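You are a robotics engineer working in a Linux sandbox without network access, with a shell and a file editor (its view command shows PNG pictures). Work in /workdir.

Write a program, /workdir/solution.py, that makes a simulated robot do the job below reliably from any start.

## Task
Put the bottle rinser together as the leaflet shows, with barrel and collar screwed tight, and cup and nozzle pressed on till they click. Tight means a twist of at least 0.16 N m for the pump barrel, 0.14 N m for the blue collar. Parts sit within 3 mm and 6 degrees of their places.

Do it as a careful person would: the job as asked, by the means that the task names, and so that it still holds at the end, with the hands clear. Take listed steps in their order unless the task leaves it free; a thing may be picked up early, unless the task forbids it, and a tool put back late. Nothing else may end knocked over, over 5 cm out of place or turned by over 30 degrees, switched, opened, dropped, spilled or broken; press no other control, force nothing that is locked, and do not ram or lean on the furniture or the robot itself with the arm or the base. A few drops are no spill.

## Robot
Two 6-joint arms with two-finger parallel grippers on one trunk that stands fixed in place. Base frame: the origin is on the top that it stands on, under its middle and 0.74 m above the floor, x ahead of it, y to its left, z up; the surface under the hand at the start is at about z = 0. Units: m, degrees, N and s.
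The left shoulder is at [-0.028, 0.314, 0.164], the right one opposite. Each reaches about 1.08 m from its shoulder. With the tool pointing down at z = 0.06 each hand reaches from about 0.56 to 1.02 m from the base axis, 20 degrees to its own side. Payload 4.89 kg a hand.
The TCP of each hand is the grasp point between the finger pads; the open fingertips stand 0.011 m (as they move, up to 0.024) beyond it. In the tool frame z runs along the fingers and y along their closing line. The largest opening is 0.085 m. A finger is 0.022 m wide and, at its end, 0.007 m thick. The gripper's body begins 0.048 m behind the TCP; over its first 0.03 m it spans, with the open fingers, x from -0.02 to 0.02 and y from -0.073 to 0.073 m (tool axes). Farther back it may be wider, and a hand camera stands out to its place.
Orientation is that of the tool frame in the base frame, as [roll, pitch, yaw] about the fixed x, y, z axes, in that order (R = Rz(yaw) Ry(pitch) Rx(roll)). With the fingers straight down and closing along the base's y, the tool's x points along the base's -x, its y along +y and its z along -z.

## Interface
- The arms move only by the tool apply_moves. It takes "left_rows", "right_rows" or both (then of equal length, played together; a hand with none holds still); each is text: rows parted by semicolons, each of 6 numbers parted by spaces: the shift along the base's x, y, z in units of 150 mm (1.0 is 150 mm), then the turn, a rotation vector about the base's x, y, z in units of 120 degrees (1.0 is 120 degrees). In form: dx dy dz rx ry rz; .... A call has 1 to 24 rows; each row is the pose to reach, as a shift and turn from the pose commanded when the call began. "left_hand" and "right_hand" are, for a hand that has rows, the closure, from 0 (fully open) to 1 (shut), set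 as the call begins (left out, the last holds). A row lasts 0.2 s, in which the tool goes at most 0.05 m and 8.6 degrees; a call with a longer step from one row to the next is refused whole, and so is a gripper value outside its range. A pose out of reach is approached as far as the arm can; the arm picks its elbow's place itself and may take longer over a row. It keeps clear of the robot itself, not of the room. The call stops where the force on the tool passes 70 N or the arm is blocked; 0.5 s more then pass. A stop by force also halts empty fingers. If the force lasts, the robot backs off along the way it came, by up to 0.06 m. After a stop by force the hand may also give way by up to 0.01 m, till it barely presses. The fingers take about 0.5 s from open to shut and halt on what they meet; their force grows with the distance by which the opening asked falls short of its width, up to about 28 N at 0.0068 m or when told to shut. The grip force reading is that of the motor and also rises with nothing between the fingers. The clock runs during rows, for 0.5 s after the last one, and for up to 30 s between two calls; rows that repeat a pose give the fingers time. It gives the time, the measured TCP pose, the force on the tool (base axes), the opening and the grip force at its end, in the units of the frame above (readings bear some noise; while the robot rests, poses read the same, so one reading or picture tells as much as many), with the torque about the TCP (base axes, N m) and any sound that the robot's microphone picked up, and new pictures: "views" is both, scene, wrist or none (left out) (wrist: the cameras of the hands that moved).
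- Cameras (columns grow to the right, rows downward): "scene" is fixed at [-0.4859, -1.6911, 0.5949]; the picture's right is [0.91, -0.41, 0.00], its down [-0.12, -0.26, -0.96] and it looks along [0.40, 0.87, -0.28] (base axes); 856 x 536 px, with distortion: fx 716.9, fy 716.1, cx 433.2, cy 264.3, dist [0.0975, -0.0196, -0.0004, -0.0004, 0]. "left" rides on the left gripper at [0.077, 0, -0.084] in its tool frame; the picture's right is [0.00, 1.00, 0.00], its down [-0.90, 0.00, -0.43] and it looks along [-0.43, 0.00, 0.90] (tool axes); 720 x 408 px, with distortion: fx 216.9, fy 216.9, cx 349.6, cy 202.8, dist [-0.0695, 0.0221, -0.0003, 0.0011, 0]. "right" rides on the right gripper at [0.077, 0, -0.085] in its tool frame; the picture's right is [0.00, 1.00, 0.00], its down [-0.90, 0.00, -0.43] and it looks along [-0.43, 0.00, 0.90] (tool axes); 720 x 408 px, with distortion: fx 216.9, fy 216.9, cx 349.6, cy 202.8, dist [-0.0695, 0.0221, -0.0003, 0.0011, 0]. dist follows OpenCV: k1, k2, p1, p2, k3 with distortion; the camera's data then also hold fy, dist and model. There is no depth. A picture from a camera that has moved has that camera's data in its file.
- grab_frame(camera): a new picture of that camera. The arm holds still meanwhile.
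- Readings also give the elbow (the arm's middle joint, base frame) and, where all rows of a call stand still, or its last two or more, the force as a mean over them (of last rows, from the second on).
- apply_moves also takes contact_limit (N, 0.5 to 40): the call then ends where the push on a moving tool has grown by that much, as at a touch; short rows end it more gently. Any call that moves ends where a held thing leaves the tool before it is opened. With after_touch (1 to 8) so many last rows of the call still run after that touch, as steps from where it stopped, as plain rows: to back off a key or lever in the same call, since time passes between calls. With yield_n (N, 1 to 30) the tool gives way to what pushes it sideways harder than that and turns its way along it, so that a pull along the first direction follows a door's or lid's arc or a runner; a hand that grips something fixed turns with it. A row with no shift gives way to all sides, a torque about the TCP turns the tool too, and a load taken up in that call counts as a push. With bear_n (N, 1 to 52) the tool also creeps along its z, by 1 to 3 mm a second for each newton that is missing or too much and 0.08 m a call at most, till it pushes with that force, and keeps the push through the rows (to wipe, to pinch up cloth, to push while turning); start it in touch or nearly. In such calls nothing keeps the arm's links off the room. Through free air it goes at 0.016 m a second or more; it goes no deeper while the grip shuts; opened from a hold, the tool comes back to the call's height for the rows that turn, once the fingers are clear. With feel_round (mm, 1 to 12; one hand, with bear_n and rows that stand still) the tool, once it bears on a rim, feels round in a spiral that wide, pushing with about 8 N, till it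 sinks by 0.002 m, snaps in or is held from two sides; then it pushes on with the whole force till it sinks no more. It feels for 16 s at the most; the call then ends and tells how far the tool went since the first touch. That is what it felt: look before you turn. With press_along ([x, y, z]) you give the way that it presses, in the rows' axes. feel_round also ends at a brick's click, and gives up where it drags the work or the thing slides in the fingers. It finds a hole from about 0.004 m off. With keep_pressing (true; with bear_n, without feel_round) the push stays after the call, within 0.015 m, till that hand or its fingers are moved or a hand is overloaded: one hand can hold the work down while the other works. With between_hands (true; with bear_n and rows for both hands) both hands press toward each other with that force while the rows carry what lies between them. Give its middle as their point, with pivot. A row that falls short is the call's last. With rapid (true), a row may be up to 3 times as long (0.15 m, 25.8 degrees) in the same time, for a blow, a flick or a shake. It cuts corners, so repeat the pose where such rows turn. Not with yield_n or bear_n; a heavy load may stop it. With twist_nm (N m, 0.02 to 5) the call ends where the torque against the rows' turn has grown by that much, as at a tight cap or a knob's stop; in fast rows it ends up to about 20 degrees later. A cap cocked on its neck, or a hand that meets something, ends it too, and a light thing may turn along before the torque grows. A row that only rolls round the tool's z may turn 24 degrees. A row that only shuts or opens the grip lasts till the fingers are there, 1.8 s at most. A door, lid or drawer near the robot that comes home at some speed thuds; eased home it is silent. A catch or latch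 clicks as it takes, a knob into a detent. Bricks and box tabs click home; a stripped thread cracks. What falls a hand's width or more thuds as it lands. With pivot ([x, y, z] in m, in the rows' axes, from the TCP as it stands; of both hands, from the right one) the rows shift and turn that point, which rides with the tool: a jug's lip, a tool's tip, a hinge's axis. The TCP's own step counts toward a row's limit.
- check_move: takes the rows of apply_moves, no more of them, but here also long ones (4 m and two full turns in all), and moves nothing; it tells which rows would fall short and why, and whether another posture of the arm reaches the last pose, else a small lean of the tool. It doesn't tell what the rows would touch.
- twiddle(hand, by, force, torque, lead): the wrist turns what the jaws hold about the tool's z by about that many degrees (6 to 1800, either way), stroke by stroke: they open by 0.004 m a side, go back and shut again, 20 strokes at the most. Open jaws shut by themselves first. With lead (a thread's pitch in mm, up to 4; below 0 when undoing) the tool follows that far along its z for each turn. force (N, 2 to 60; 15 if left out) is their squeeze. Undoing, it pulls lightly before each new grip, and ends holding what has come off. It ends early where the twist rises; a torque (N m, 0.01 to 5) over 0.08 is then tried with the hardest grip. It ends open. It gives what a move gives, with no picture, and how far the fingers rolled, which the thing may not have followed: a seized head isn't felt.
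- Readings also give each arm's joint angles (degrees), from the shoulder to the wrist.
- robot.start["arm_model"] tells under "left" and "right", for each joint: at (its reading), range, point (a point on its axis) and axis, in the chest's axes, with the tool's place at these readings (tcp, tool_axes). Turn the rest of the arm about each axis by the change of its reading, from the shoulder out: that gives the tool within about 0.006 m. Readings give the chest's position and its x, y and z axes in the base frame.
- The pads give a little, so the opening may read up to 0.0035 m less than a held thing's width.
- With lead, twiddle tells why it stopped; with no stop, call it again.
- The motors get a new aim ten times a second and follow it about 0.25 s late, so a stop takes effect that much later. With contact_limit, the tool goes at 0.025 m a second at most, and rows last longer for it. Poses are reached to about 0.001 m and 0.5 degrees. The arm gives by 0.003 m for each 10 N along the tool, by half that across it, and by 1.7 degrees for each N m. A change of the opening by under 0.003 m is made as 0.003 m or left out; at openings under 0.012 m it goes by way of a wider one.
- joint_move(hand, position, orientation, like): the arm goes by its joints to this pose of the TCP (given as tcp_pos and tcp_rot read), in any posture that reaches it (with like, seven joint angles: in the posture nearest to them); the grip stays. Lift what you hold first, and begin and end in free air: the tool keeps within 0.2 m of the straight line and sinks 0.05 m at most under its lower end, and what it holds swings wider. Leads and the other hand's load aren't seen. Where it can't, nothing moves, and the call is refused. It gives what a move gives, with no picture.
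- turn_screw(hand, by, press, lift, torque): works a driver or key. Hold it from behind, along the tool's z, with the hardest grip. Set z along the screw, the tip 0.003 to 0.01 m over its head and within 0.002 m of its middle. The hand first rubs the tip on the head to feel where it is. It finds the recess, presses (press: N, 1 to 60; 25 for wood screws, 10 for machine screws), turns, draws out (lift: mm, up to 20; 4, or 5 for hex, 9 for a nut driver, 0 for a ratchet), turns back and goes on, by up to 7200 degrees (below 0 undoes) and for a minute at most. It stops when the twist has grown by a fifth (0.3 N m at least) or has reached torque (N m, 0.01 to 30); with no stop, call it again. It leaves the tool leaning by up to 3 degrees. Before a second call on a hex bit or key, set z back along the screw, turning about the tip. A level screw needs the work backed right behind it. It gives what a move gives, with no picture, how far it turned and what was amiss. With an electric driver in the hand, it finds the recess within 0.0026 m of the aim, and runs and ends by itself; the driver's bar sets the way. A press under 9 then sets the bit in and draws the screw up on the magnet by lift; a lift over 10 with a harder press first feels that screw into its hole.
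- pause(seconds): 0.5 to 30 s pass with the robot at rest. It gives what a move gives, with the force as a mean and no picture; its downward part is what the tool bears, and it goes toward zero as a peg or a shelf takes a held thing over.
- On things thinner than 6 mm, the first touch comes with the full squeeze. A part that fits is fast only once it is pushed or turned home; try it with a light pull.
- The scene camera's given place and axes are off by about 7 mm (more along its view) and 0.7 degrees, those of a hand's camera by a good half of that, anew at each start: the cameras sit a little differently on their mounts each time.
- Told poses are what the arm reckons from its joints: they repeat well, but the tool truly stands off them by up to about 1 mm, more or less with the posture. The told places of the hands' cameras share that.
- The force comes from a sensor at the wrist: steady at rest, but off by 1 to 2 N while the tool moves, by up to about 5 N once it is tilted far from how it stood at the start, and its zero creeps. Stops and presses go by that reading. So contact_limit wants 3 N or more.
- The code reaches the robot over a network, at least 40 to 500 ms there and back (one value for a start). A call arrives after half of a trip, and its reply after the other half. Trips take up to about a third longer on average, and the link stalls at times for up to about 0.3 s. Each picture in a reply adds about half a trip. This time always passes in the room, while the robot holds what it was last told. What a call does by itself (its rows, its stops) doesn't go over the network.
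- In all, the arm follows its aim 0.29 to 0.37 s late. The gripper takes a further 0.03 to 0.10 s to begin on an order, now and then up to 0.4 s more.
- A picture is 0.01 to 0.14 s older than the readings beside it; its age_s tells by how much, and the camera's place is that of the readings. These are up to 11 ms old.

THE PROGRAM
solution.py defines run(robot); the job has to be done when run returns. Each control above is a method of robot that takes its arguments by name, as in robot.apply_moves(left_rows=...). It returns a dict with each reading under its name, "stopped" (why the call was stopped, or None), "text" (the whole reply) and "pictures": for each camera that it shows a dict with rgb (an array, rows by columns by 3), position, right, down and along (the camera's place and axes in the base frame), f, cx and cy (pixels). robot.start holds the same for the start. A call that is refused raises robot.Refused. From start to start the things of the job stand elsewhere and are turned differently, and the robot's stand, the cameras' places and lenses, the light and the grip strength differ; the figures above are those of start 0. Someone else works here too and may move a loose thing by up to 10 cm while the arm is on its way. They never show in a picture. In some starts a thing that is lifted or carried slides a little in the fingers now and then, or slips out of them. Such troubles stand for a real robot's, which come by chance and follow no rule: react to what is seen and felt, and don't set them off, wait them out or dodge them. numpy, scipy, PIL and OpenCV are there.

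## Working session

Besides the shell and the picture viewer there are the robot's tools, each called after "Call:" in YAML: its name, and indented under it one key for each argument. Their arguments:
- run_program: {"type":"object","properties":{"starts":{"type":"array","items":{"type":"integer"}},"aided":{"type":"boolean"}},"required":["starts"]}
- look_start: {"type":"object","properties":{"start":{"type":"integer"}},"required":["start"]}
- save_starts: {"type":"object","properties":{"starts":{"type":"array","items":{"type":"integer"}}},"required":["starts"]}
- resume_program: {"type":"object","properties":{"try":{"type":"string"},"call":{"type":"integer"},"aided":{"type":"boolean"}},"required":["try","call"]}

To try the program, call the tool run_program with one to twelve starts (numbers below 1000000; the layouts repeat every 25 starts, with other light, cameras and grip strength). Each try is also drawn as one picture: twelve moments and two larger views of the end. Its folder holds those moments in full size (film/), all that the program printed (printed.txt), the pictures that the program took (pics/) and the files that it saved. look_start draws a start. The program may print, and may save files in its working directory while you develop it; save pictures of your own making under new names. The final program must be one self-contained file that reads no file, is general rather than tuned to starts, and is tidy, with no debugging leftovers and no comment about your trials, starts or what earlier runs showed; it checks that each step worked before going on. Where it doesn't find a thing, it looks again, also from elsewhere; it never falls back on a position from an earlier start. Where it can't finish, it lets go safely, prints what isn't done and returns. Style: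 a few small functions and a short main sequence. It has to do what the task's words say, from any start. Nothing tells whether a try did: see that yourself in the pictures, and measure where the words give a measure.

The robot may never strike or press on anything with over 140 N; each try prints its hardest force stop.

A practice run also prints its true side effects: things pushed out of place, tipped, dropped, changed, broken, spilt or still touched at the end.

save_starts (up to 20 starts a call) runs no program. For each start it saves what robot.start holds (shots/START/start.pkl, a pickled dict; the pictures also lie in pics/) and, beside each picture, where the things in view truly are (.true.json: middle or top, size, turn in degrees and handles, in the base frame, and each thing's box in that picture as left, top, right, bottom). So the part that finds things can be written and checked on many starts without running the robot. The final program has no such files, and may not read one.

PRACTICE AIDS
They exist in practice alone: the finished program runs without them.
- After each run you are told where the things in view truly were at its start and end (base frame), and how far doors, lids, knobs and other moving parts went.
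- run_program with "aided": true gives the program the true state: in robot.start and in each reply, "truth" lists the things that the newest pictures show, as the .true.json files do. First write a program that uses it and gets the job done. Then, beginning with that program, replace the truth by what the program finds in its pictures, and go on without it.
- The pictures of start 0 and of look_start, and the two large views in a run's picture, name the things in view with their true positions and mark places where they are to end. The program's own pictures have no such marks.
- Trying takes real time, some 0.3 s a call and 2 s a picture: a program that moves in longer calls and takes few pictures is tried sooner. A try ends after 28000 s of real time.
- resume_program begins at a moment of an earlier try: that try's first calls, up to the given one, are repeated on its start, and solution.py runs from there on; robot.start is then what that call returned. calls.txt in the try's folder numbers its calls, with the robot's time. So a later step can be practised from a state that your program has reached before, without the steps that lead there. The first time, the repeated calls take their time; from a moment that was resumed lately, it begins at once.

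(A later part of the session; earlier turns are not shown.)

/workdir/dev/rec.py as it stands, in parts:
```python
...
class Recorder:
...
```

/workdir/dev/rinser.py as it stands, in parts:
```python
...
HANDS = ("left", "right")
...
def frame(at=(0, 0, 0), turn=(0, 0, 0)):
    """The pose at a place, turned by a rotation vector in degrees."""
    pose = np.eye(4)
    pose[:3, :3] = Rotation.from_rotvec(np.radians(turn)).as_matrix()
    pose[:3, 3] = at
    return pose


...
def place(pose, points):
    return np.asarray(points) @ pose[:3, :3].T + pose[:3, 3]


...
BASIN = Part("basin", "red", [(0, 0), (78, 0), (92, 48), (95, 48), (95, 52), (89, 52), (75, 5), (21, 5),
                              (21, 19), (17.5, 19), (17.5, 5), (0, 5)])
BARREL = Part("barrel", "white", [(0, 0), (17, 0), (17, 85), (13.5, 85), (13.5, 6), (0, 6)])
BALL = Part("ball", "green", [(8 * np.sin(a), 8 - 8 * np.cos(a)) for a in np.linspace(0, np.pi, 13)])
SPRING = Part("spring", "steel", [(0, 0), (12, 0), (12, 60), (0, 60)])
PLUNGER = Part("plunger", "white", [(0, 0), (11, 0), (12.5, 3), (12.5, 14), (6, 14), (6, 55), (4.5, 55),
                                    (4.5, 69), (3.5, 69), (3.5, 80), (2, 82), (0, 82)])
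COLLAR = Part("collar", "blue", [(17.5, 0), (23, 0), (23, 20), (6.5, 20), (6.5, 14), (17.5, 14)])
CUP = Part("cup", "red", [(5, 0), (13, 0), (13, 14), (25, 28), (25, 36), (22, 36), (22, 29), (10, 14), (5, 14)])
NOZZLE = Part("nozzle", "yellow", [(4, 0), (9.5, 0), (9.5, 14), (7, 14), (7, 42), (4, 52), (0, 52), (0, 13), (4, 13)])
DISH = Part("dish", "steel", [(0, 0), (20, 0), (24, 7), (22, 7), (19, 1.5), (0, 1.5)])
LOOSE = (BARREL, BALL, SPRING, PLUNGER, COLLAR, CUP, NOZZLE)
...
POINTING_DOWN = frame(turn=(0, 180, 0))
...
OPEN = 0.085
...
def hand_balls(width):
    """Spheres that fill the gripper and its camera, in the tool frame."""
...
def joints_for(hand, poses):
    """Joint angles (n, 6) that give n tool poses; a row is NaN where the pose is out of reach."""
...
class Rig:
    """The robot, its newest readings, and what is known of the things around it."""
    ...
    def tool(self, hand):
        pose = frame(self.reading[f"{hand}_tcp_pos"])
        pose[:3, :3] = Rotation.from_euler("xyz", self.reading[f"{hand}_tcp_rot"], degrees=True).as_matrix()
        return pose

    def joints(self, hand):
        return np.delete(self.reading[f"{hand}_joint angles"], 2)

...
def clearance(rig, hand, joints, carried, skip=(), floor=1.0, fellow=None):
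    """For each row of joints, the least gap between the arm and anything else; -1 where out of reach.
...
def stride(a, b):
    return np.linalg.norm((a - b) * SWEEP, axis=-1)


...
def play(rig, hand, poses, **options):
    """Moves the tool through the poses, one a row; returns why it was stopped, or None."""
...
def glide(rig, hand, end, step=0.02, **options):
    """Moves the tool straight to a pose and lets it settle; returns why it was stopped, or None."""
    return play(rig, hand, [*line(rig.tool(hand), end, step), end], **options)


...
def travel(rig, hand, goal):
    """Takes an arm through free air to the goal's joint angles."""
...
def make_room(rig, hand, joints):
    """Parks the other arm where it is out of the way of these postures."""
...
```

View /tmp/a.png

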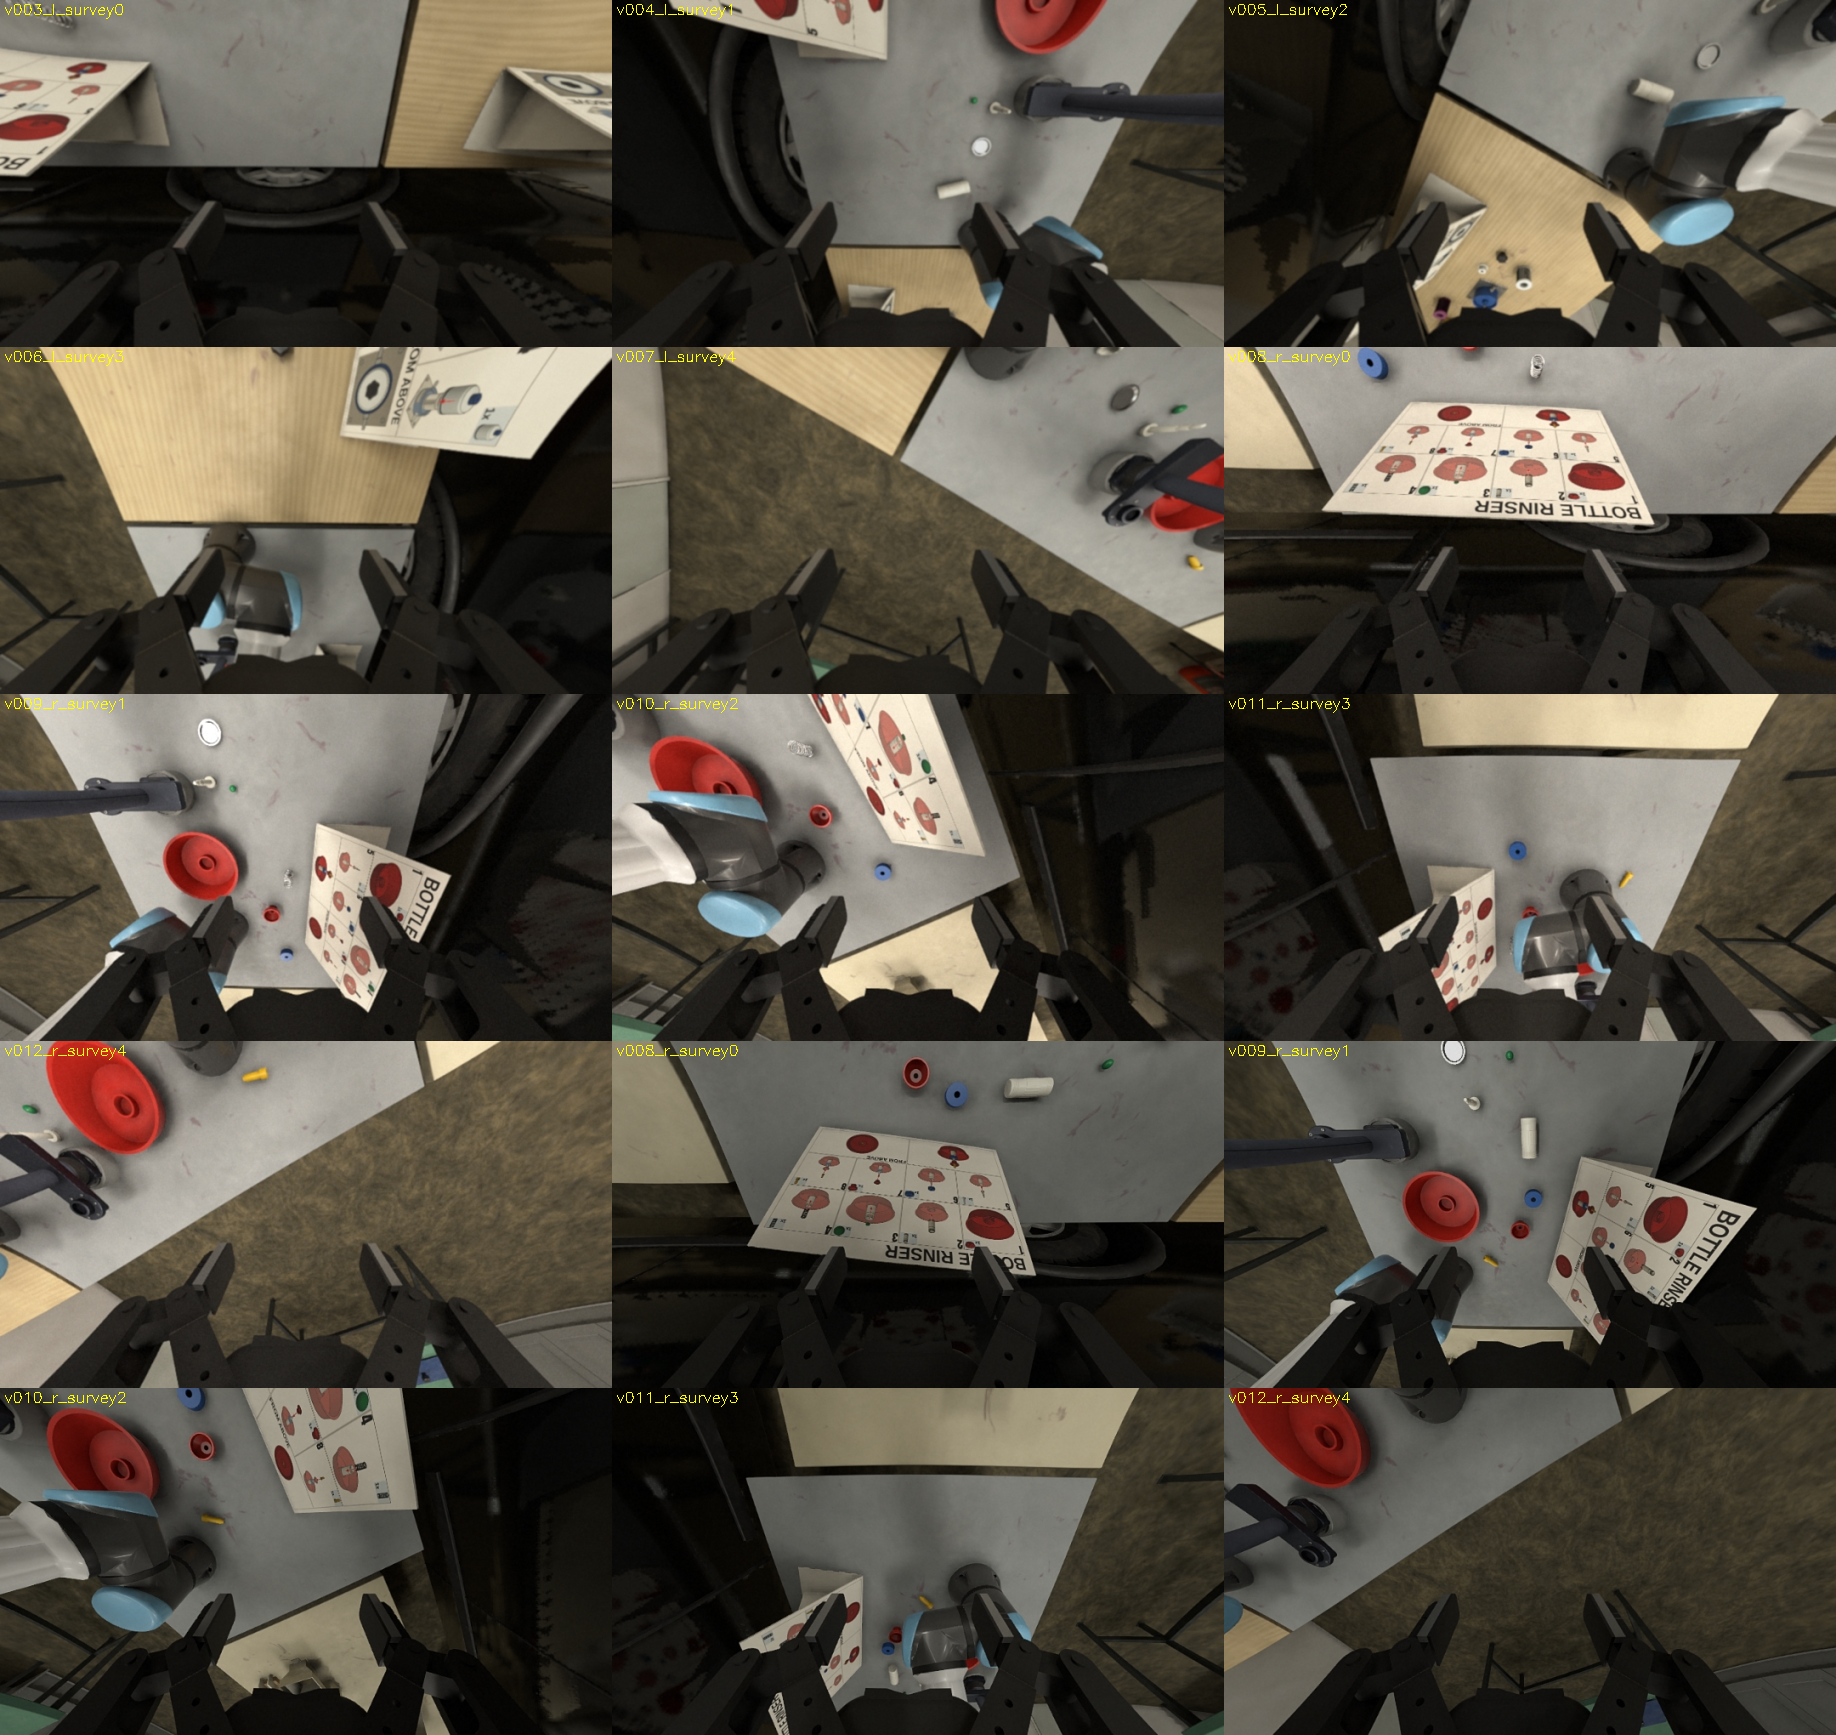

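```bash
cd /workdir
cat > dev/truthlib.py <<'E'
"""Development only: truth -> poses."""
from rinser import *
NAMES={'rinser basin':BASIN,'valve ball':BALL,'pump spring':SPRING,'pump plunger':PLUNGER,'pump barrel':BARREL,'blue collar':COLLAR,'neck cup':CUP,'spray nozzle':NOZZLE,'little dish':DISH}
def true_pose(part,t):
    az=t['yaw']+(90 if part is BARREL else 0)
    P=frame(turn=(0,0,az))@frame(turn=(0,t['tilt'] if part is not BALL else 0,0))
    P[:3,3]=np.array(t['centre'])-P[:3,:3]@part.middle
    return P
def true_leaflet(t):
    return frame((t['centre'][0],t['centre'][1],0),(0,0,t['yaw']+90))@frame((-0.0965,0,0))
def fill(rig,truth):
    for n,t in truth.items():
        if n in NAMES: rig.things[NAMES[n]]=true_pose(NAMES[n],t)
        if n=='leaflet': rig.leaflet=true_leaflet(t)
E
cat > solution.py <<'E'
import sys,contextlib
sys.path.insert(0,'/workdir/dev')
from rinser import *
from rec import Recorder
from truthlib import *
VIEWS=[(0.4,-0.22,0),(0.3,-0.05,-90),(0.33,-0.25,-165),(0.4,-0.45,-120)]
def run(robot):
    with open('log.txt','w') as f, contextlib.redirect_stdout(f): work(robot)
def work(robot):
    robot=Recorder(robot); rig=Rig(robot)
    for h in HANDS:
        T=rig.tool(h); T[2,3]=0.38; glide(rig,h,T,0.04)
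    def look(h,q,tag):
        try:
            make_room(rig,h,q); travel(rig,h,q); play(rig,h,[rig.tool(h)])
        except Trouble as e: print('TROUBLE',e); return
        robot.tag=tag; robot.grab_frame(camera=h)
    for h in HANDS:
        for k,(x,y,a) in enumerate(VIEWS): look(h,joints_for('right',frame((x,y,.38),(0,0,a))@POINTING_DOWN)[0],f'survey{k}')
    fill(rig,robot.truth); print(list(robot.truth))
    pickle_truth=dict(robot.truth)
    if rig.leaflet is None: return
    h='right' if rig.things[BASIN][1,3]<0 and rig.things[BASIN][0,3]>.25 else 'left' if rig.things[BASIN][0,3]>.25 or rig.things[BASIN][1,3]<0 else 'right'
    def options(h,p,z):
        T=np.array([frame((p[0],p[1],z),(0,0,a))@POINTING_DOWN for a in range(0,360,15)]); q=joints_for(h,T)
        c=clearance(rig,h,q,hand_balls(OPEN)); q=q[c>.02]; return q[np.argsort(q[:,5])]
    for n,z in enumerate((.3,.16)):
        q=options(h,rig.things[BASIN][:3,3],z); print(h,z,len(q))
        if len(q):
            q=q[np.abs(q[:,5]-np.median(q[:,5]))<125]
            for k in (0,len(q)//2,-1)[::1-2*n]: look(h,q[k],'calib')
    for part in LOOSE:
        if part not in rig.things: continue
        p=place(rig.things[part],part.middle); q=options(h,p,max(.11,2*p[2]+.06))
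        if len(q): look(h,q[np.argmin(stride(q,rig.joints(h))*rig.chance.uniform(1,1.5,len(q)))],part.name)
E
```

```text
(no output)
```

Call:
run_program:
  starts: [25,27,28,29,30,31,32,34,35,36,37,38]
  aided: true

```text
start 25: the program crashed; ended at 14 s after 9 calls; force stops 0; side effects: none; picture: runs/012_start25/film.png
truly, at the start (base frame, m): rinser basin middle [0.049, -0.182, 0.026], turned -106.0 degrees; pump spring middle [0.275, -0.22, 0.03], turned -16.0 degrees; pump plunger middle [0.096, 0.022, 0.041], turned 71.0 degrees; pump barrel middle [0.173, 0.241, 0.017], turned 110.0 degrees; blue collar middle [0.26, -0.553, 0.01], turned -150.0 degrees; neck cup middle [0.221, -0.348, 0.018], turned 131.0 degrees; spray nozzle middle [-0.054, -0.462, 0.008], turned 70.0 degrees; leaflet middle [0.432, -0.289, 0.133], turned -93.0 degrees
truly, at the end (base frame, m): rinser basin middle [0.049, -0.182, 0.026], turned -106.0 degrees; valve ball middle [0.146, 0.007, 0.008], turned 70.0 degrees; pump spring middle [0.275, -0.22, 0.03], turned -16.0 degrees; pump plunger middle [0.096, 0.022, 0.041], turned 71.0 degrees; pump barrel middle [0.173, 0.241, 0.017], turned 110.0 degrees; blue collar middle [0.26, -0.553, 0.01], turned -150.0 degrees; neck cup middle [0.221, -0.348, 0.018], turned 131.0 degrees; spray nozzle middle [-0.054, -0.462, 0.008], turned 70.0 degrees; little dish middle [0.11, 0.12, 0.004], turned -90.0 degrees
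Traceback (most recent call last):
  File "solution.py", line 8, in run
    with open('log.txt','w') as f, contextlib.redirect_stdout(f): work(robot)
                                                                  ~~~~^^^^^^^
  File "solution.py", line 19, in work
    for k,(x,y,a) in enumerate(VIEWS): look(h,joints_for('right',frame((x,y,.38),(0,0,a))@POINTING_DOWN)[0],f'survey{k}')
                                       ~~~~^^^^^^^^^^^^^^^^^^^^^^^^^^^^^^^^^^^^^^^^^^^^^^^^^^^^^^^^^^^^^^^^^^^^^^^^^^^^^^
  File "solution.py", line 15, in look
    make_room(rig,h,q); travel(rig,h,q); play(rig,h,[rig.tool(h)])
                        ~~~~~~^^^^^^^^^
  File "/workdir/dev/rinser.py", line 401, in travel
    way, poses = route(rig, hand, goal), []
                 ~~~~~^^^^^^^^^^^^^^^^^
  File "/workdir/dev/rinser.py", line 354, in route
    way = explore(*ends, free, rig.chance)
  File "/workdir/dev/rinser.py", line 319, in explore
    if not free(way[-1], target):
           ~~~~^^^^^^^^^^^^^^^^^
  File "/workdir/dev/rinser.py", line 345, in free
    joints = np.linspace(a, b, int(stride(a, b) / 0.015) + 2)
                               ~~~^^^^^^^^^^^^^^^^^^^^^^
ValueError: cannot convert float NaN to integer

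start 27: the program crashed; ended at 17 s after 10 calls; force stops 0; side effects: none; picture: runs/012_start27/film.png
truly, at the start (base frame, m): rinser basin middle [0.196, -0.024, 0.026], turned -87.0 degrees; valve ball middle [0.252, 0.214, 0.008], turned 27.0 degrees; pump spring middle [0.423, 0.318, 0.03], turned 69.0 degrees; pump plunger middle [0.238, 0.145, 0.041], turned 115.0 degrees; pump barrel middle [0.14, 0.147, 0.017], turned 3.0 degrees; blue collar middle [0.346, -0.164, 0.01], turned 8.0 degrees; neck cup middle [0.266, -0.176, 0.018], turned 56.0 degrees; spray nozzle middle [0.37, 0.033, 0.008], turned -52.0 degrees; leaflet middle [0.538, -0.194, 0.133], turned -94.0 degrees
truly, at the end (base frame, m): rinser basin middle [0.196, -0.024, 0.026], turned -87.0 degrees; valve ball middle [0.252, 0.214, 0.008], turned 27.0 degrees; pump spring middle [0.423, 0.318, 0.03], turned 69.0 degrees; pump plunger middle [0.238, 0.145, 0.041], turned 115.0 degrees; pump barrel middle [0.14, 0.147, 0.017], turned 3.0 degrees; blue collar middle [0.346, -0.164, 0.01], turned 8.0 degrees; neck cup middle [0.266, -0.176, 0.018], turned 56.0 degrees; spray nozzle middle [0.37, 0.033, 0.008], turned -52.0 degrees; leaflet middle [0.538, -0.194, 0.133], turned -94.0 degrees
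Traceback (most recent call last):
  File "solution.py", line 8, in run
    with open('log.txt','w') as f, contextlib.redirect_stdout(f): work(robot)
                                                                  ~~~~^^^^^^^
  File "solution.py", line 19, in work
    for k,(x,y,a) in enumerate(VIEWS): look(h,joints_for('right',frame((x,y,.38),(0,0,a))@POINTING_DOWN)[0],f'survey{k}')
                                       ~~~~^^^^^^^^^^^^^^^^^^^^^^^^^^^^^^^^^^^^^^^^^^^^^^^^^^^^^^^^^^^^^^^^^^^^^^^^^^^^^^
  File "solution.py", line 15, in look
    make_room(rig,h,q); travel(rig,h,q); play(rig,h,[rig.tool(h)])
                        ~~~~~~^^^^^^^^^
  File "/workdir/dev/rinser.py", line 401, in travel
    way, poses = route(rig, hand, goal), []
                 ~~~~~^^^^^^^^^^^^^^^^^
  File "/workdir/dev/rinser.py", line 354, in route
    way = explore(*ends, free, rig.chance)
  File "/workdir/dev/rinser.py", line 319, in explore
    if not free(way[-1], target):
           ~~~~^^^^^^^^^^^^^^^^^
  File "/workdir/dev/rinser.py", line 345, in free
    joints = np.linspace(a, b, int(stride(a, b) / 0.015) + 2)
                               ~~~^^^^^^^^^^^^^^^^^^^^^^
ValueError: cannot convert float NaN to integer

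start 28: the program crashed; ended at 18 s after 10 calls; force stops 0; side effects: none; picture: runs/012_start28/film.png
truly, at the start (base frame, m): rinser basin middle [0.243, -0.167, 0.026], turned -88.0 degrees; pump spring middle [0.209, 0.275, 0.03], turned -14.0 degrees; pump plunger middle [0.44, -0.067, 0.041], turned 48.0 degrees; pump barrel middle [0.281, 0.056, 0.017], turned -86.0 degrees; blue collar middle [0.24, -0.471, 0.01], turned 67.0 degrees; neck cup middle [0.354, -0.423, 0.018], turned 75.0 degrees; spray nozzle middle [0.245, -0.381, 0.008], turned 124.0 degrees; leaflet middle [0.549, -0.341, 0.133], turned -93.0 degrees
truly, at the end (base frame, m): rinser basin middle [0.243, -0.167, 0.026], turned -88.0 degrees; valve ball middle [0.14, 0.007, 0.008], turned 10.0 degrees; pump spring middle [0.209, 0.275, 0.03], turned -14.0 degrees; pump plunger middle [0.44, -0.067, 0.041], turned 48.0 degrees; pump barrel middle [0.281, 0.056, 0.017], turned -86.0 degrees; blue collar middle [0.24, -0.471, 0.01], turned 67.0 degrees; neck cup middle [0.354, -0.423, 0.018], turned 75.0 degrees; spray nozzle middle [0.245, -0.381, 0.008], turned 124.0 degrees; little dish middle [0.21, 0.12, 0.004], turned -90.0 degrees
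Traceback (most recent call last):
  File "solution.py", line 8, in run
    with open('log.txt','w') as f, contextlib.redirect_stdout(f): work(robot)
                                                                  ~~~~^^^^^^^
  File "solution.py", line 19, in work
    for k,(x,y,a) in enumerate(VIEWS): look(h,joints_for('right',frame((x,y,.38),(0,0,a))@POINTING_DOWN)[0],f'survey{k}')
                                       ~~~~^^^^^^^^^^^^^^^^^^^^^^^^^^^^^^^^^^^^^^^^^^^^^^^^^^^^^^^^^^^^^^^^^^^^^^^^^^^^^^
  File "solution.py", line 15, in look
    make_room(rig,h,q); travel(rig,h,q); play(rig,h,[rig.tool(h)])
                        ~~~~~~^^^^^^^^^
  File "/workdir/dev/rinser.py", line 401, in travel
    way, poses = route(rig, hand, goal), []
                 ~~~~~^^^^^^^^^^^^^^^^^
  File "/workdir/dev/rinser.py", line 354, in route
    way = explore(*ends, free, rig.chance)
  File "/workdir/dev/rinser.py", line 319, in explore
    if not free(way[-1], target):
           ~~~~^^^^^^^^^^^^^^^^^
  File "/workdir/dev/rinser.py", line 345, in free
    joints = np.linspace(a, b, int(stride(a, b) / 0.015) + 2)
                               ~~~^^^^^^^^^^^^^^^^^^^^^^
ValueError: cannot convert float NaN to integer

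start 29: the program crashed; ended at 19 s after 10 calls; force stops 0; side effects: none; picture: runs/012_start29/film.png
truly, at the start (base frame, m): rinser basin middle [0.219, -0.138, 0.026], turned -107.0 degrees; valve ball middle [0.386, -0.018, 0.008], turned 60.0 degrees; pump spring middle [0.592, -0.029, 0.03], turned -21.0 degrees; pump plunger middle [0.276, 0.055, 0.041], turned 13.0 degrees; pump barrel middle [0.557, 0.135, 0.017], turned 144.0 degrees; blue collar middle [0.28, -0.458, 0.01], turned -15.0 degrees; neck cup middle [0.377, -0.303, 0.018], turned -175.0 degrees; spray nozzle middle [0.466, -0.362, 0.008], turned 110.0 degrees; leaflet middle [0.64, -0.369, 0.133], turned -98.0 degrees; little dish middle [0.31, 0.12, 0.004], turned -90.0 degrees
truly, at the end (base frame, m): rinser basin middle [0.219, -0.138, 0.026], turned -107.0 degrees; valve ball middle [0.386, -0.018, 0.008], turned 60.0 degrees; pump spring middle [0.592, -0.029, 0.03], turned -21.0 degrees; pump plunger middle [0.276, 0.055, 0.041], turned 13.0 degrees; pump barrel middle [0.557, 0.135, 0.017], turned 144.0 degrees; blue collar middle [0.28, -0.458, 0.01], turned -15.0 degrees; neck cup middle [0.377, -0.303, 0.018], turned -175.0 degrees; spray nozzle middle [0.466, -0.362, 0.008], turned 110.0 degrees; little dish middle [0.31, 0.12, 0.004], turned -90.0 degrees
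Traceback (most recent call last):
  File "solution.py", line 8, in run
    with open('log.txt','w') as f, contextlib.redirect_stdout(f): work(robot)
                                                                  ~~~~^^^^^^^
  File "solution.py", line 19, in work
    for k,(x,y,a) in enumerate(VIEWS): look(h,joints_for('right',frame((x,y,.38),(0,0,a))@POINTING_DOWN)[0],f'survey{k}')
                                       ~~~~^^^^^^^^^^^^^^^^^^^^^^^^^^^^^^^^^^^^^^^^^^^^^^^^^^^^^^^^^^^^^^^^^^^^^^^^^^^^^^
  File "solution.py", line 15, in look
    make_room(rig,h,q); travel(rig,h,q); play(rig,h,[rig.tool(h)])
                        ~~~~~~^^^^^^^^^
  File "/workdir/dev/rinser.py", line 401, in travel
    way, poses = route(rig, hand, goal), []
                 ~~~~~^^^^^^^^^^^^^^^^^
  File "/workdir/dev/rinser.py", line 354, in route
    way = explore(*ends, free, rig.chance)
  File "/workdir/dev/rinser.py", line 319, in explore
    if not free(way[-1], target):
           ~~~~^^^^^^^^^^^^^^^^^
  File "/workdir/dev/rinser.py", line 345, in free
    joints = np.linspace(a, b, int(stride(a, b) / 0.015) + 2)
                               ~~~^^^^^^^^^^^^^^^^^^^^^^
ValueError: cannot convert float NaN to integer

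start 30: the program crashed; ended at 21 s after 11 calls; force stops 0; side effects: none; picture: runs/012_start30/film.png
truly, at the start (base frame, m): rinser basin middle [0.24, 0.047, 0.026], turned 38.0 degrees; valve ball middle [0.467, 0.23, 0.008], turned -7.0 degrees; pump spring middle [0.409, 0.324, 0.03], turned -160.0 degrees; pump plunger middle [0.537, 0.217, 0.041], turned 78.0 degrees; pump barrel middle [0.395, 0.388, 0.017], turned -49.0 degrees; blue collar middle [0.451, -0.051, 0.01], turned 85.0 degrees; neck cup middle [0.311, -0.141, 0.018], turned -165.0 degrees; spray nozzle middle [0.473, 0.057, 0.008], turned -86.0 degrees; leaflet middle [0.652, -0.096, 0.133], turned -96.0 degrees; little dish middle [0.31, 0.32, 0.004], turned -90.0 degrees
truly, at the end (base frame, m): rinser basin middle [0.24, 0.047, 0.026], turned 38.0 degrees; valve ball middle [0.467, 0.23, 0.008], turned -7.0 degrees; pump spring middle [0.409, 0.324, 0.03], turned -160.0 degrees; pump plunger middle [0.537, 0.217, 0.041], turned 78.0 degrees; pump barrel middle [0.395, 0.388, 0.017], turned -49.0 degrees; blue collar middle [0.451, -0.051, 0.01], turned 85.0 degrees; neck cup middle [0.311, -0.141, 0.018], turned -165.0 degrees; spray nozzle middle [0.473, 0.057, 0.008], turned -86.0 degrees
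Traceback (most recent call last):
  File "solution.py", line 8, in run
    with open('log.txt','w') as f, contextlib.redirect_stdout(f): work(robot)
                                                                  ~~~~^^^^^^^
  File "solution.py", line 19, in work
    for k,(x,y,a) in enumerate(VIEWS): look(h,joints_for('right',frame((x,y,.38),(0,0,a))@POINTING_DOWN)[0],f'survey{k}')
                                       ~~~~^^^^^^^^^^^^^^^^^^^^^^^^^^^^^^^^^^^^^^^^^^^^^^^^^^^^^^^^^^^^^^^^^^^^^^^^^^^^^^
  File "solution.py", line 15, in look
    make_room(rig,h,q); travel(rig,h,q); play(rig,h,[rig.tool(h)])
                        ~~~~~~^^^^^^^^^
  File "/workdir/dev/rinser.py", line 401, in travel
    way, poses = route(rig, hand, goal), []
                 ~~~~~^^^^^^^^^^^^^^^^^
  File "/workdir/dev/rinser.py", line 354, in route
    way = explore(*ends, free, rig.chance)
  File "/workdir/dev/rinser.py", line 319, in explore
    if not free(way[-1], target):
           ~~~~^^^^^^^^^^^^^^^^^
  File "/workdir/dev/rinser.py", line 345, in free
    joints = np.linspace(a, b, int(stride(a, b) / 0.015) + 2)
                               ~~~^^^^^^^^^^^^^^^^^^^^^^
ValueError: cannot convert float NaN to integer

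start 31: the program crashed; ended at 17 s after 10 calls; force stops 0; side effects: none; picture: runs/012_start31/film.png
truly, at the start (base frame, m): rinser basin middle [0.574, 0.033, 0.026], turned 75.0 degrees; valve ball middle [0.428, 0.028, 0.008], turned 33.0 degrees; pump spring middle [0.188, 0.251, 0.03], turned 159.0 degrees; pump plunger middle [0.34, 0.311, 0.041], turned 117.0 degrees; pump barrel middle [0.142, 0.155, 0.017], turned 51.0 degrees; neck cup middle [0.377, -0.205, 0.018], turned -138.0 degrees; spray nozzle middle [0.271, -0.381, 0.008], turned -155.0 degrees; leaflet middle [0.595, -0.358, 0.133], turned -86.0 degrees
truly, at the end (base frame, m): rinser basin middle [0.574, 0.033, 0.026], turned 75.0 degrees; valve ball middle [0.428, 0.028, 0.008], turned 33.0 degrees; pump spring middle [0.188, 0.251, 0.03], turned 159.0 degrees; pump plunger middle [0.34, 0.311, 0.041], turned 117.0 degrees; pump barrel middle [0.142, 0.155, 0.017], turned 51.0 degrees; blue collar middle [0.128, -0.167, 0.01], turned 63.0 degrees; neck cup middle [0.377, -0.205, 0.018], turned -138.0 degrees; spray nozzle middle [0.271, -0.381, 0.008], turned -155.0 degrees; little dish middle [0.31, 0.22, 0.004], turned -90.0 degrees
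Traceback (most recent call last):
  File "solution.py", line 8, in run
    with open('log.txt','w') as f, contextlib.redirect_stdout(f): work(robot)
                                                                  ~~~~^^^^^^^
  File "solution.py", line 19, in work
    for k,(x,y,a) in enumerate(VIEWS): look(h,joints_for('right',frame((x,y,.38),(0,0,a))@POINTING_DOWN)[0],f'survey{k}')
                                       ~~~~^^^^^^^^^^^^^^^^^^^^^^^^^^^^^^^^^^^^^^^^^^^^^^^^^^^^^^^^^^^^^^^^^^^^^^^^^^^^^^
  File "solution.py", line 15, in look
    make_room(rig,h,q); travel(rig,h,q); play(rig,h,[rig.tool(h)])
                        ~~~~~~^^^^^^^^^
  File "/workdir/dev/rinser.py", line 401, in travel
    way, poses = route(rig, hand, goal), []
                 ~~~~~^^^^^^^^^^^^^^^^^
  File "/workdir/dev/rinser.py", line 354, in route
    way = explore(*ends, free, rig.chance)
  File "/workdir/dev/rinser.py", line 319, in explore
    if not free(way[-1], target):
           ~~~~^^^^^^^^^^^^^^^^^
  File "/workdir/dev/rinser.py", line 345, in free
    joints = np.linspace(a, b, int(stride(a, b) / 0.015) + 2)
                               ~~~^^^^^^^^^^^^^^^^^^^^^^
ValueError: cannot convert float NaN to integer

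start 32: the program crashed; ended at 20 s after 11 calls; force stops 0; side effects: none; picture: runs/012_start32/film.png
truly, at the start (base frame, m): rinser basin middle [0.328, 0.14, 0.026], turned 176.0 degrees; valve ball middle [0.378, 0.294, 0.008], turned 128.0 degrees; pump spring middle [0.504, 0.28, 0.03], turned -85.0 degrees; pump plunger middle [0.219, 0.501, 0.041], turned -2.0 degrees; pump barrel middle [0.436, 0.432, 0.017], turned -46.0 degrees; blue collar middle [0.45, -0.063, 0.01], turned 82.0 degrees; neck cup middle [0.396, -0.247, 0.018], turned 158.0 degrees; spray nozzle middle [0.184, -0.12, 0.008], turned -84.0 degrees; leaflet middle [0.652, -0.079, 0.133], turned -92.0 degrees; little dish middle [0.31, 0.42, 0.004], turned -90.0 degrees
truly, at the end (base frame, m): rinser basin middle [0.328, 0.14, 0.026], turned 176.0 degrees; valve ball middle [0.378, 0.294, 0.008], turned 128.0 degrees; pump spring middle [0.504, 0.28, 0.03], turned -85.0 degrees; pump plunger middle [0.219, 0.501, 0.041], turned -2.0 degrees; pump barrel middle [0.436, 0.432, 0.017], turned -46.0 degrees; blue collar middle [0.45, -0.063, 0.01], turned 82.0 degrees; neck cup middle [0.396, -0.247, 0.018], turned 158.0 degrees; spray nozzle middle [0.184, -0.12, 0.008], turned -84.0 degrees
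Traceback (most recent call last):
  File "solution.py", line 8, in run
    with open('log.txt','w') as f, contextlib.redirect_stdout(f): work(robot)
                                                                  ~~~~^^^^^^^
  File "solution.py", line 19, in work
    for k,(x,y,a) in enumerate(VIEWS): look(h,joints_for('right',frame((x,y,.38),(0,0,a))@POINTING_DOWN)[0],f'survey{k}')
                                       ~~~~^^^^^^^^^^^^^^^^^^^^^^^^^^^^^^^^^^^^^^^^^^^^^^^^^^^^^^^^^^^^^^^^^^^^^^^^^^^^^^
  File "solution.py", line 15, in look
    make_room(rig,h,q); travel(rig,h,q); play(rig,h,[rig.tool(h)])
                        ~~~~~~^^^^^^^^^
  File "/workdir/dev/rinser.py", line 401, in travel
    way, poses = route(rig, hand, goal), []
                 ~~~~~^^^^^^^^^^^^^^^^^
  File "/workdir/dev/rinser.py", line 354, in route
    way = explore(*ends, free, rig.chance)
  File "/workdir/dev/rinser.py", line 319, in explore
    if not free(way[-1], target):
           ~~~~^^^^^^^^^^^^^^^^^
  File "/workdir/dev/rinser.py", line 345, in free
    joints = np.linspace(a, b, int(stride(a, b) / 0.015) + 2)
                               ~~~^^^^^^^^^^^^^^^^^^^^^^
ValueError: cannot convert float NaN to integer

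start 34: the program crashed; ended at 14 s after 10 calls; force stops 0; side effects: none; picture: runs/012_start34/film.png
truly, at the start (base frame, m): rinser basin middle [0.219, -0.2, 0.026], turned 0.0 degrees; valve ball middle [0.505, -0.043, 0.008], turned -163.0 degrees; pump spring middle [0.344, -0.044, 0.03], turned 66.0 degrees; pump plunger middle [0.311, 0.008, 0.041], turned -130.0 degrees; pump barrel middle [0.455, 0.019, 0.017], turned 101.0 degrees; blue collar middle [0.353, -0.515, 0.01], turned -20.0 degrees; neck cup middle [0.361, -0.402, 0.018], turned -32.0 degrees; spray nozzle middle [0.356, -0.172, 0.008], turned -120.0 degrees; leaflet middle [0.658, -0.231, 0.133], turned -94.0 degrees; little dish middle [0.31, 0.12, 0.004], turned -90.0 degrees
truly, at the end (base frame, m): rinser basin middle [0.219, -0.2, 0.026], turned 0.0 degrees; valve ball middle [0.505, -0.043, 0.008], turned -163.0 degrees; pump spring middle [0.344, -0.044, 0.03], turned 66.0 degrees; pump plunger middle [0.311, 0.008, 0.041], turned -130.0 degrees; pump barrel middle [0.455, 0.019, 0.017], turned 101.0 degrees; blue collar middle [0.353, -0.515, 0.01], turned -20.0 degrees; neck cup middle [0.361, -0.402, 0.018], turned -32.0 degrees; spray nozzle middle [0.356, -0.172, 0.008], turned -120.0 degrees; little dish middle [0.31, 0.12, 0.004], turned -90.0 degrees
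Traceback (most recent call last):
  File "solution.py", line 8, in run
    with open('log.txt','w') as f, contextlib.redirect_stdout(f): work(robot)
                                                                  ~~~~^^^^^^^
  File "solution.py", line 19, in work
    for k,(x,y,a) in enumerate(VIEWS): look(h,joints_for('right',frame((x,y,.38),(0,0,a))@POINTING_DOWN)[0],f'survey{k}')
                                       ~~~~^^^^^^^^^^^^^^^^^^^^^^^^^^^^^^^^^^^^^^^^^^^^^^^^^^^^^^^^^^^^^^^^^^^^^^^^^^^^^^
  File "solution.py", line 15, in look
    make_room(rig,h,q); travel(rig,h,q); play(rig,h,[rig.tool(h)])
                        ~~~~~~^^^^^^^^^
  File "/workdir/dev/rinser.py", line 401, in travel
    way, poses = route(rig, hand, goal), []
                 ~~~~~^^^^^^^^^^^^^^^^^
  File "/workdir/dev/rinser.py", line 354, in route
    way = explore(*ends, free, rig.chance)
  File "/workdir/dev/rinser.py", line 319, in explore
    if not free(way[-1], target):
           ~~~~^^^^^^^^^^^^^^^^^
  File "/workdir/dev/rinser.py", line 345, in free
    joints = np.linspace(a, b, int(stride(a, b) / 0.015) + 2)
                               ~~~^^^^^^^^^^^^^^^^^^^^^^
ValueError: cannot convert float NaN to integer

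start 35: the program crashed; ended at 22 s after 11 calls; force stops 0; side effects: none; picture: runs/012_start35/film.png
truly, at the start (base frame, m): rinser basin middle [0.268, 0.133, 0.026], turned -27.0 degrees; valve ball middle [0.485, 0.274, 0.008], turned -108.0 degrees; pump spring middle [0.547, 0.328, 0.03], turned 113.0 degrees; pump plunger middle [0.315, 0.485, 0.041], turned 146.0 degrees; pump barrel middle [0.376, 0.337, 0.017], turned 109.0 degrees; blue collar middle [0.161, -0.044, 0.01], turned 67.0 degrees; neck cup middle [0.296, -0.199, 0.018], turned 56.0 degrees; spray nozzle middle [0.231, -0.088, 0.008], turned -100.0 degrees; leaflet middle [0.598, -0.093, 0.133], turned -93.0 degrees; little dish middle [0.26, 0.37, 0.004], turned -90.0 degrees
truly, at the end (base frame, m): rinser basin middle [0.268, 0.133, 0.026], turned -27.0 degrees; valve ball middle [0.485, 0.274, 0.008], turned -108.0 degrees; pump spring middle [0.547, 0.328, 0.03], turned 113.0 degrees; pump plunger middle [0.315, 0.485, 0.041], turned 146.0 degrees; pump barrel middle [0.376, 0.337, 0.017], turned 109.0 degrees; blue collar middle [0.161, -0.044, 0.01], turned 67.0 degrees; neck cup middle [0.296, -0.199, 0.018], turned 56.0 degrees; spray nozzle middle [0.231, -0.088, 0.008], turned -100.0 degrees; leaflet middle [0.598, -0.093, 0.133], turned -93.0 degrees
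Traceback (most recent call last):
  File "solution.py", line 8, in run
    with open('log.txt','w') as f, contextlib.redirect_stdout(f): work(robot)
                                                                  ~~~~^^^^^^^
  File "solution.py", line 19, in work
    for k,(x,y,a) in enumerate(VIEWS): look(h,joints_for('right',frame((x,y,.38),(0,0,a))@POINTING_DOWN)[0],f'survey{k}')
                                       ~~~~^^^^^^^^^^^^^^^^^^^^^^^^^^^^^^^^^^^^^^^^^^^^^^^^^^^^^^^^^^^^^^^^^^^^^^^^^^^^^^
  File "solution.py", line 15, in look
    make_room(rig,h,q); travel(rig,h,q); play(rig,h,[rig.tool(h)])
                        ~~~~~~^^^^^^^^^
  File "/workdir/dev/rinser.py", line 401, in travel
    way, poses = route(rig, hand, goal), []
                 ~~~~~^^^^^^^^^^^^^^^^^
  File "/workdir/dev/rinser.py", line 354, in route
    way = explore(*ends, free, rig.chance)
  File "/workdir/dev/rinser.py", line 319, in explore
    if not free(way[-1], target):
           ~~~~^^^^^^^^^^^^^^^^^
  File "/workdir/dev/rinser.py", line 345, in free
    joints = np.linspace(a, b, int(stride(a, b) / 0.015) + 2)
                               ~~~^^^^^^^^^^^^^^^^^^^^^^
ValueError: cannot convert float NaN to integer

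start 36: the program crashed; ended at 21 s after 11 calls; force stops 0; side effects: none; picture: runs/012_start36/film.png
truly, at the start (base frame, m): rinser basin middle [0.332, -0.159, 0.026], turned 178.0 degrees; valve ball middle [0.136, -0.133, 0.008], turned 138.0 degrees; pump spring middle [0.271, -0.014, 0.03], turned -54.0 degrees; pump plunger middle [0.236, 0.095, 0.041], turned 93.0 degrees; pump barrel middle [0.518, 0.042, 0.017], turned -146.0 degrees; blue collar middle [0.395, -0.312, 0.01], turned 147.0 degrees; neck cup middle [0.384, -0.506, 0.018], turned -101.0 degrees; spray nozzle middle [0.152, -0.335, 0.008], turned -55.0 degrees; leaflet middle [0.631, -0.434, 0.133], turned -100.0 degrees; little dish middle [0.31, 0.12, 0.004], turned -90.0 degrees
truly, at the end (base frame, m): rinser basin middle [0.332, -0.159, 0.026], turned 178.0 degrees; valve ball middle [0.136, -0.133, 0.008], turned 138.0 degrees; pump spring middle [0.271, -0.014, 0.03], turned -54.0 degrees; pump plunger middle [0.236, 0.095, 0.041], turned 93.0 degrees; pump barrel middle [0.518, 0.042, 0.017], turned -146.0 degrees; blue collar middle [0.395, -0.312, 0.01], turned 147.0 degrees; neck cup middle [0.384, -0.506, 0.018], turned -101.0 degrees; spray nozzle middle [0.152, -0.335, 0.008], turned -55.0 degrees; little dish middle [0.31, 0.12, 0.004], turned -90.0 degrees
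Traceback (most recent call last):
  File "solution.py", line 8, in run
    with open('log.txt','w') as f, contextlib.redirect_stdout(f): work(robot)
                                                                  ~~~~^^^^^^^
  File "solution.py", line 19, in work
    for k,(x,y,a) in enumerate(VIEWS): look(h,joints_for('right',frame((x,y,.38),(0,0,a))@POINTING_DOWN)[0],f'survey{k}')
                                       ~~~~^^^^^^^^^^^^^^^^^^^^^^^^^^^^^^^^^^^^^^^^^^^^^^^^^^^^^^^^^^^^^^^^^^^^^^^^^^^^^^
  File "solution.py", line 15, in look
    make_room(rig,h,q); travel(rig,h,q); play(rig,h,[rig.tool(h)])
                        ~~~~~~^^^^^^^^^
  File "/workdir/dev/rinser.py", line 401, in travel
    way, poses = route(rig, hand, goal), []
                 ~~~~~^^^^^^^^^^^^^^^^^
  File "/workdir/dev/rinser.py", line 354, in route
    way = explore(*ends, free, rig.chance)
  File "/workdir/dev/rinser.py", line 319, in explore
    if not free(way[-1], target):
           ~~~~^^^^^^^^^^^^^^^^^
  File "/workdir/dev/rinser.py", line 345, in free
    joints = np.linspace(a, b, int(stride(a, b) / 0.015) + 2)
                               ~~~^^^^^^^^^^^^^^^^^^^^^^
ValueError: cannot convert float NaN to integer

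start 37: the program crashed; ended at 14 s after 9 calls; force stops 0; side effects: none; picture: runs/012_start37/film.png
truly, at the start (base frame, m): rinser basin middle [0.225, -0.133, 0.026], turned 59.0 degrees; valve ball middle [0.448, 0.062, 0.008], turned 36.0 degrees; pump spring middle [0.216, 0.116, 0.03], turned 45.0 degrees; pump plunger middle [0.205, 0.197, 0.041], turned -128.0 degrees; pump barrel middle [0.47, -0.001, 0.017], turned 126.0 degrees; blue collar middle [0.336, -0.492, 0.01], turned 40.0 degrees; neck cup middle [0.331, -0.353, 0.018], turned -127.0 degrees; spray nozzle middle [0.421, -0.272, 0.008], turned 49.0 degrees; leaflet middle [0.61, -0.46, 0.133], turned -89.0 degrees; little dish middle [0.31, 0.12, 0.004], turned -90.0 degrees
truly, at the end (base frame, m): rinser basin middle [0.225, -0.133, 0.026], turned 59.0 degrees; valve ball middle [0.448, 0.062, 0.008], turned 36.0 degrees; pump spring middle [0.216, 0.116, 0.03], turned 45.0 degrees; pump plunger middle [0.205, 0.197, 0.041], turned -128.0 degrees; pump barrel middle [0.47, -0.001, 0.017], turned 126.0 degrees; blue collar middle [0.336, -0.492, 0.01], turned 40.0 degrees; neck cup middle [0.331, -0.353, 0.018], turned -127.0 degrees; spray nozzle middle [0.421, -0.272, 0.008], turned 49.0 degrees; little dish middle [0.31, 0.12, 0.004], turned -90.0 degrees
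Traceback (most recent call last):
  File "solution.py", line 8, in run
    with open('log.txt','w') as f, contextlib.redirect_stdout(f): work(robot)
                                                                  ~~~~^^^^^^^
  File "solution.py", line 19, in work
    for k,(x,y,a) in enumerate(VIEWS): look(h,joints_for('right',frame((x,y,.38),(0,0,a))@POINTING_DOWN)[0],f'survey{k}')
                                       ~~~~^^^^^^^^^^^^^^^^^^^^^^^^^^^^^^^^^^^^^^^^^^^^^^^^^^^^^^^^^^^^^^^^^^^^^^^^^^^^^^
  File "solution.py", line 15, in look
    make_room(rig,h,q); travel(rig,h,q); play(rig,h,[rig.tool(h)])
                        ~~~~~~^^^^^^^^^
  File "/workdir/dev/rinser.py", line 401, in travel
    way, poses = route(rig, hand, goal), []
                 ~~~~~^^^^^^^^^^^^^^^^^
  File "/workdir/dev/rinser.py", line 354, in route
    way = explore(*ends, free, rig.chance)
  File "/workdir/dev/rinser.py", line 319, in explore
    if not free(way[-1], target):
           ~~~~^^^^^^^^^^^^^^^^^
  File "/workdir/dev/rinser.py", line 345, in free
    joints = np.linspace(a, b, int(stride(a, b) / 0.015) + 2)
                               ~~~^^^^^^^^^^^^^^^^^^^^^^
ValueError: cannot convert float NaN to integer

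start 38: the program crashed; ended at 17 s after 10 calls; force stops 0; side effects: none; picture: runs/012_start38/film.png
truly, at the start (base frame, m): rinser basin middle [0.301, 0.092, 0.026], turned -163.0 degrees; valve ball middle [0.438, 0.383, 0.008], turned -11.0 degrees; pump spring middle [0.557, 0.272, 0.03], turned 99.0 degrees; pump plunger middle [0.504, 0.223, 0.041], turned 114.0 degrees; pump barrel middle [0.544, 0.343, 0.017], turned 98.0 degrees; blue collar middle [0.366, -0.085, 0.01], turned 45.0 degrees; neck cup middle [0.31, -0.305, 0.018], turned 154.0 degrees; spray nozzle middle [0.278, -0.198, 0.008], turned 176.0 degrees; leaflet middle [0.598, -0.065, 0.133], turned -101.0 degrees; little dish middle [0.31, 0.32, 0.004], turned -90.0 degrees
truly, at the end (base frame, m): rinser basin middle [0.301, 0.092, 0.026], turned -163.0 degrees; valve ball middle [0.438, 0.383, 0.008], turned -11.0 degrees; pump spring middle [0.557, 0.272, 0.03], turned 99.0 degrees; pump plunger middle [0.504, 0.223, 0.041], turned 114.0 degrees; pump barrel middle [0.544, 0.343, 0.017], turned 98.0 degrees; blue collar middle [0.366, -0.085, 0.01], turned 45.0 degrees; neck cup middle [0.31, -0.305, 0.018], turned 154.0 degrees; spray nozzle middle [0.278, -0.198, 0.008], turned 176.0 degrees; leaflet middle [0.598, -0.065, 0.133], turned -101.0 degrees
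Traceback (most recent call last):
  File "solution.py", line 8, in run
    with open('log.txt','w') as f, contextlib.redirect_stdout(f): work(robot)
                                                                  ~~~~^^^^^^^
  File "solution.py", line 19, in work
    for k,(x,y,a) in enumerate(VIEWS): look(h,joints_for('right',frame((x,y,.38),(0,0,a))@POINTING_DOWN)[0],f'survey{k}')
                                       ~~~~^^^^^^^^^^^^^^^^^^^^^^^^^^^^^^^^^^^^^^^^^^^^^^^^^^^^^^^^^^^^^^^^^^^^^^^^^^^^^^
  File "solution.py", line 15, in look
    make_room(rig,h,q); travel(rig,h,q); play(rig,h,[rig.tool(h)])
                        ~~~~~~^^^^^^^^^
  File "/workdir/dev/rinser.py", line 401, in travel
    way, poses = route(rig, hand, goal), []
                 ~~~~~^^^^^^^^^^^^^^^^^
  File "/workdir/dev/rinser.py", line 354, in route
    way = explore(*ends, free, rig.chance)
  File "/workdir/dev/rinser.py", line 319, in explore
    if not free(way[-1], target):
           ~~~~^^^^^^^^^^^^^^^^^
  File "/workdir/dev/rinser.py", line 345, in free
    joints = np.linspace(a, b, int(stride(a, b) / 0.015) + 2)
                               ~~~^^^^^^^^^^^^^^^^^^^^^^
ValueError: cannot convert float NaN to integer
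```

```bash
cd /workdir; grep -c . runs/012*/log.txt; grep -h -E "TROUBLE|heard|stop" runs/012*/log.txt | cut -c1-250; df -h . | tail -1
```

```text
runs/012_start25/log.txt:0
runs/012_start27/log.txt:0
runs/012_start28/log.txt:0
runs/012_start29/log.txt:0
runs/012_start30/log.txt:0
runs/012_start31/log.txt:0
runs/012_start32/log.txt:0
runs/012_start34/log.txt:0
runs/012_start35/log.txt:0
runs/012_start36/log.txt:0
runs/012_start37/log.txt:0
runs/012_start38/log.txt:0
/dev/vda        252G  1.9G   80G   3% /
```

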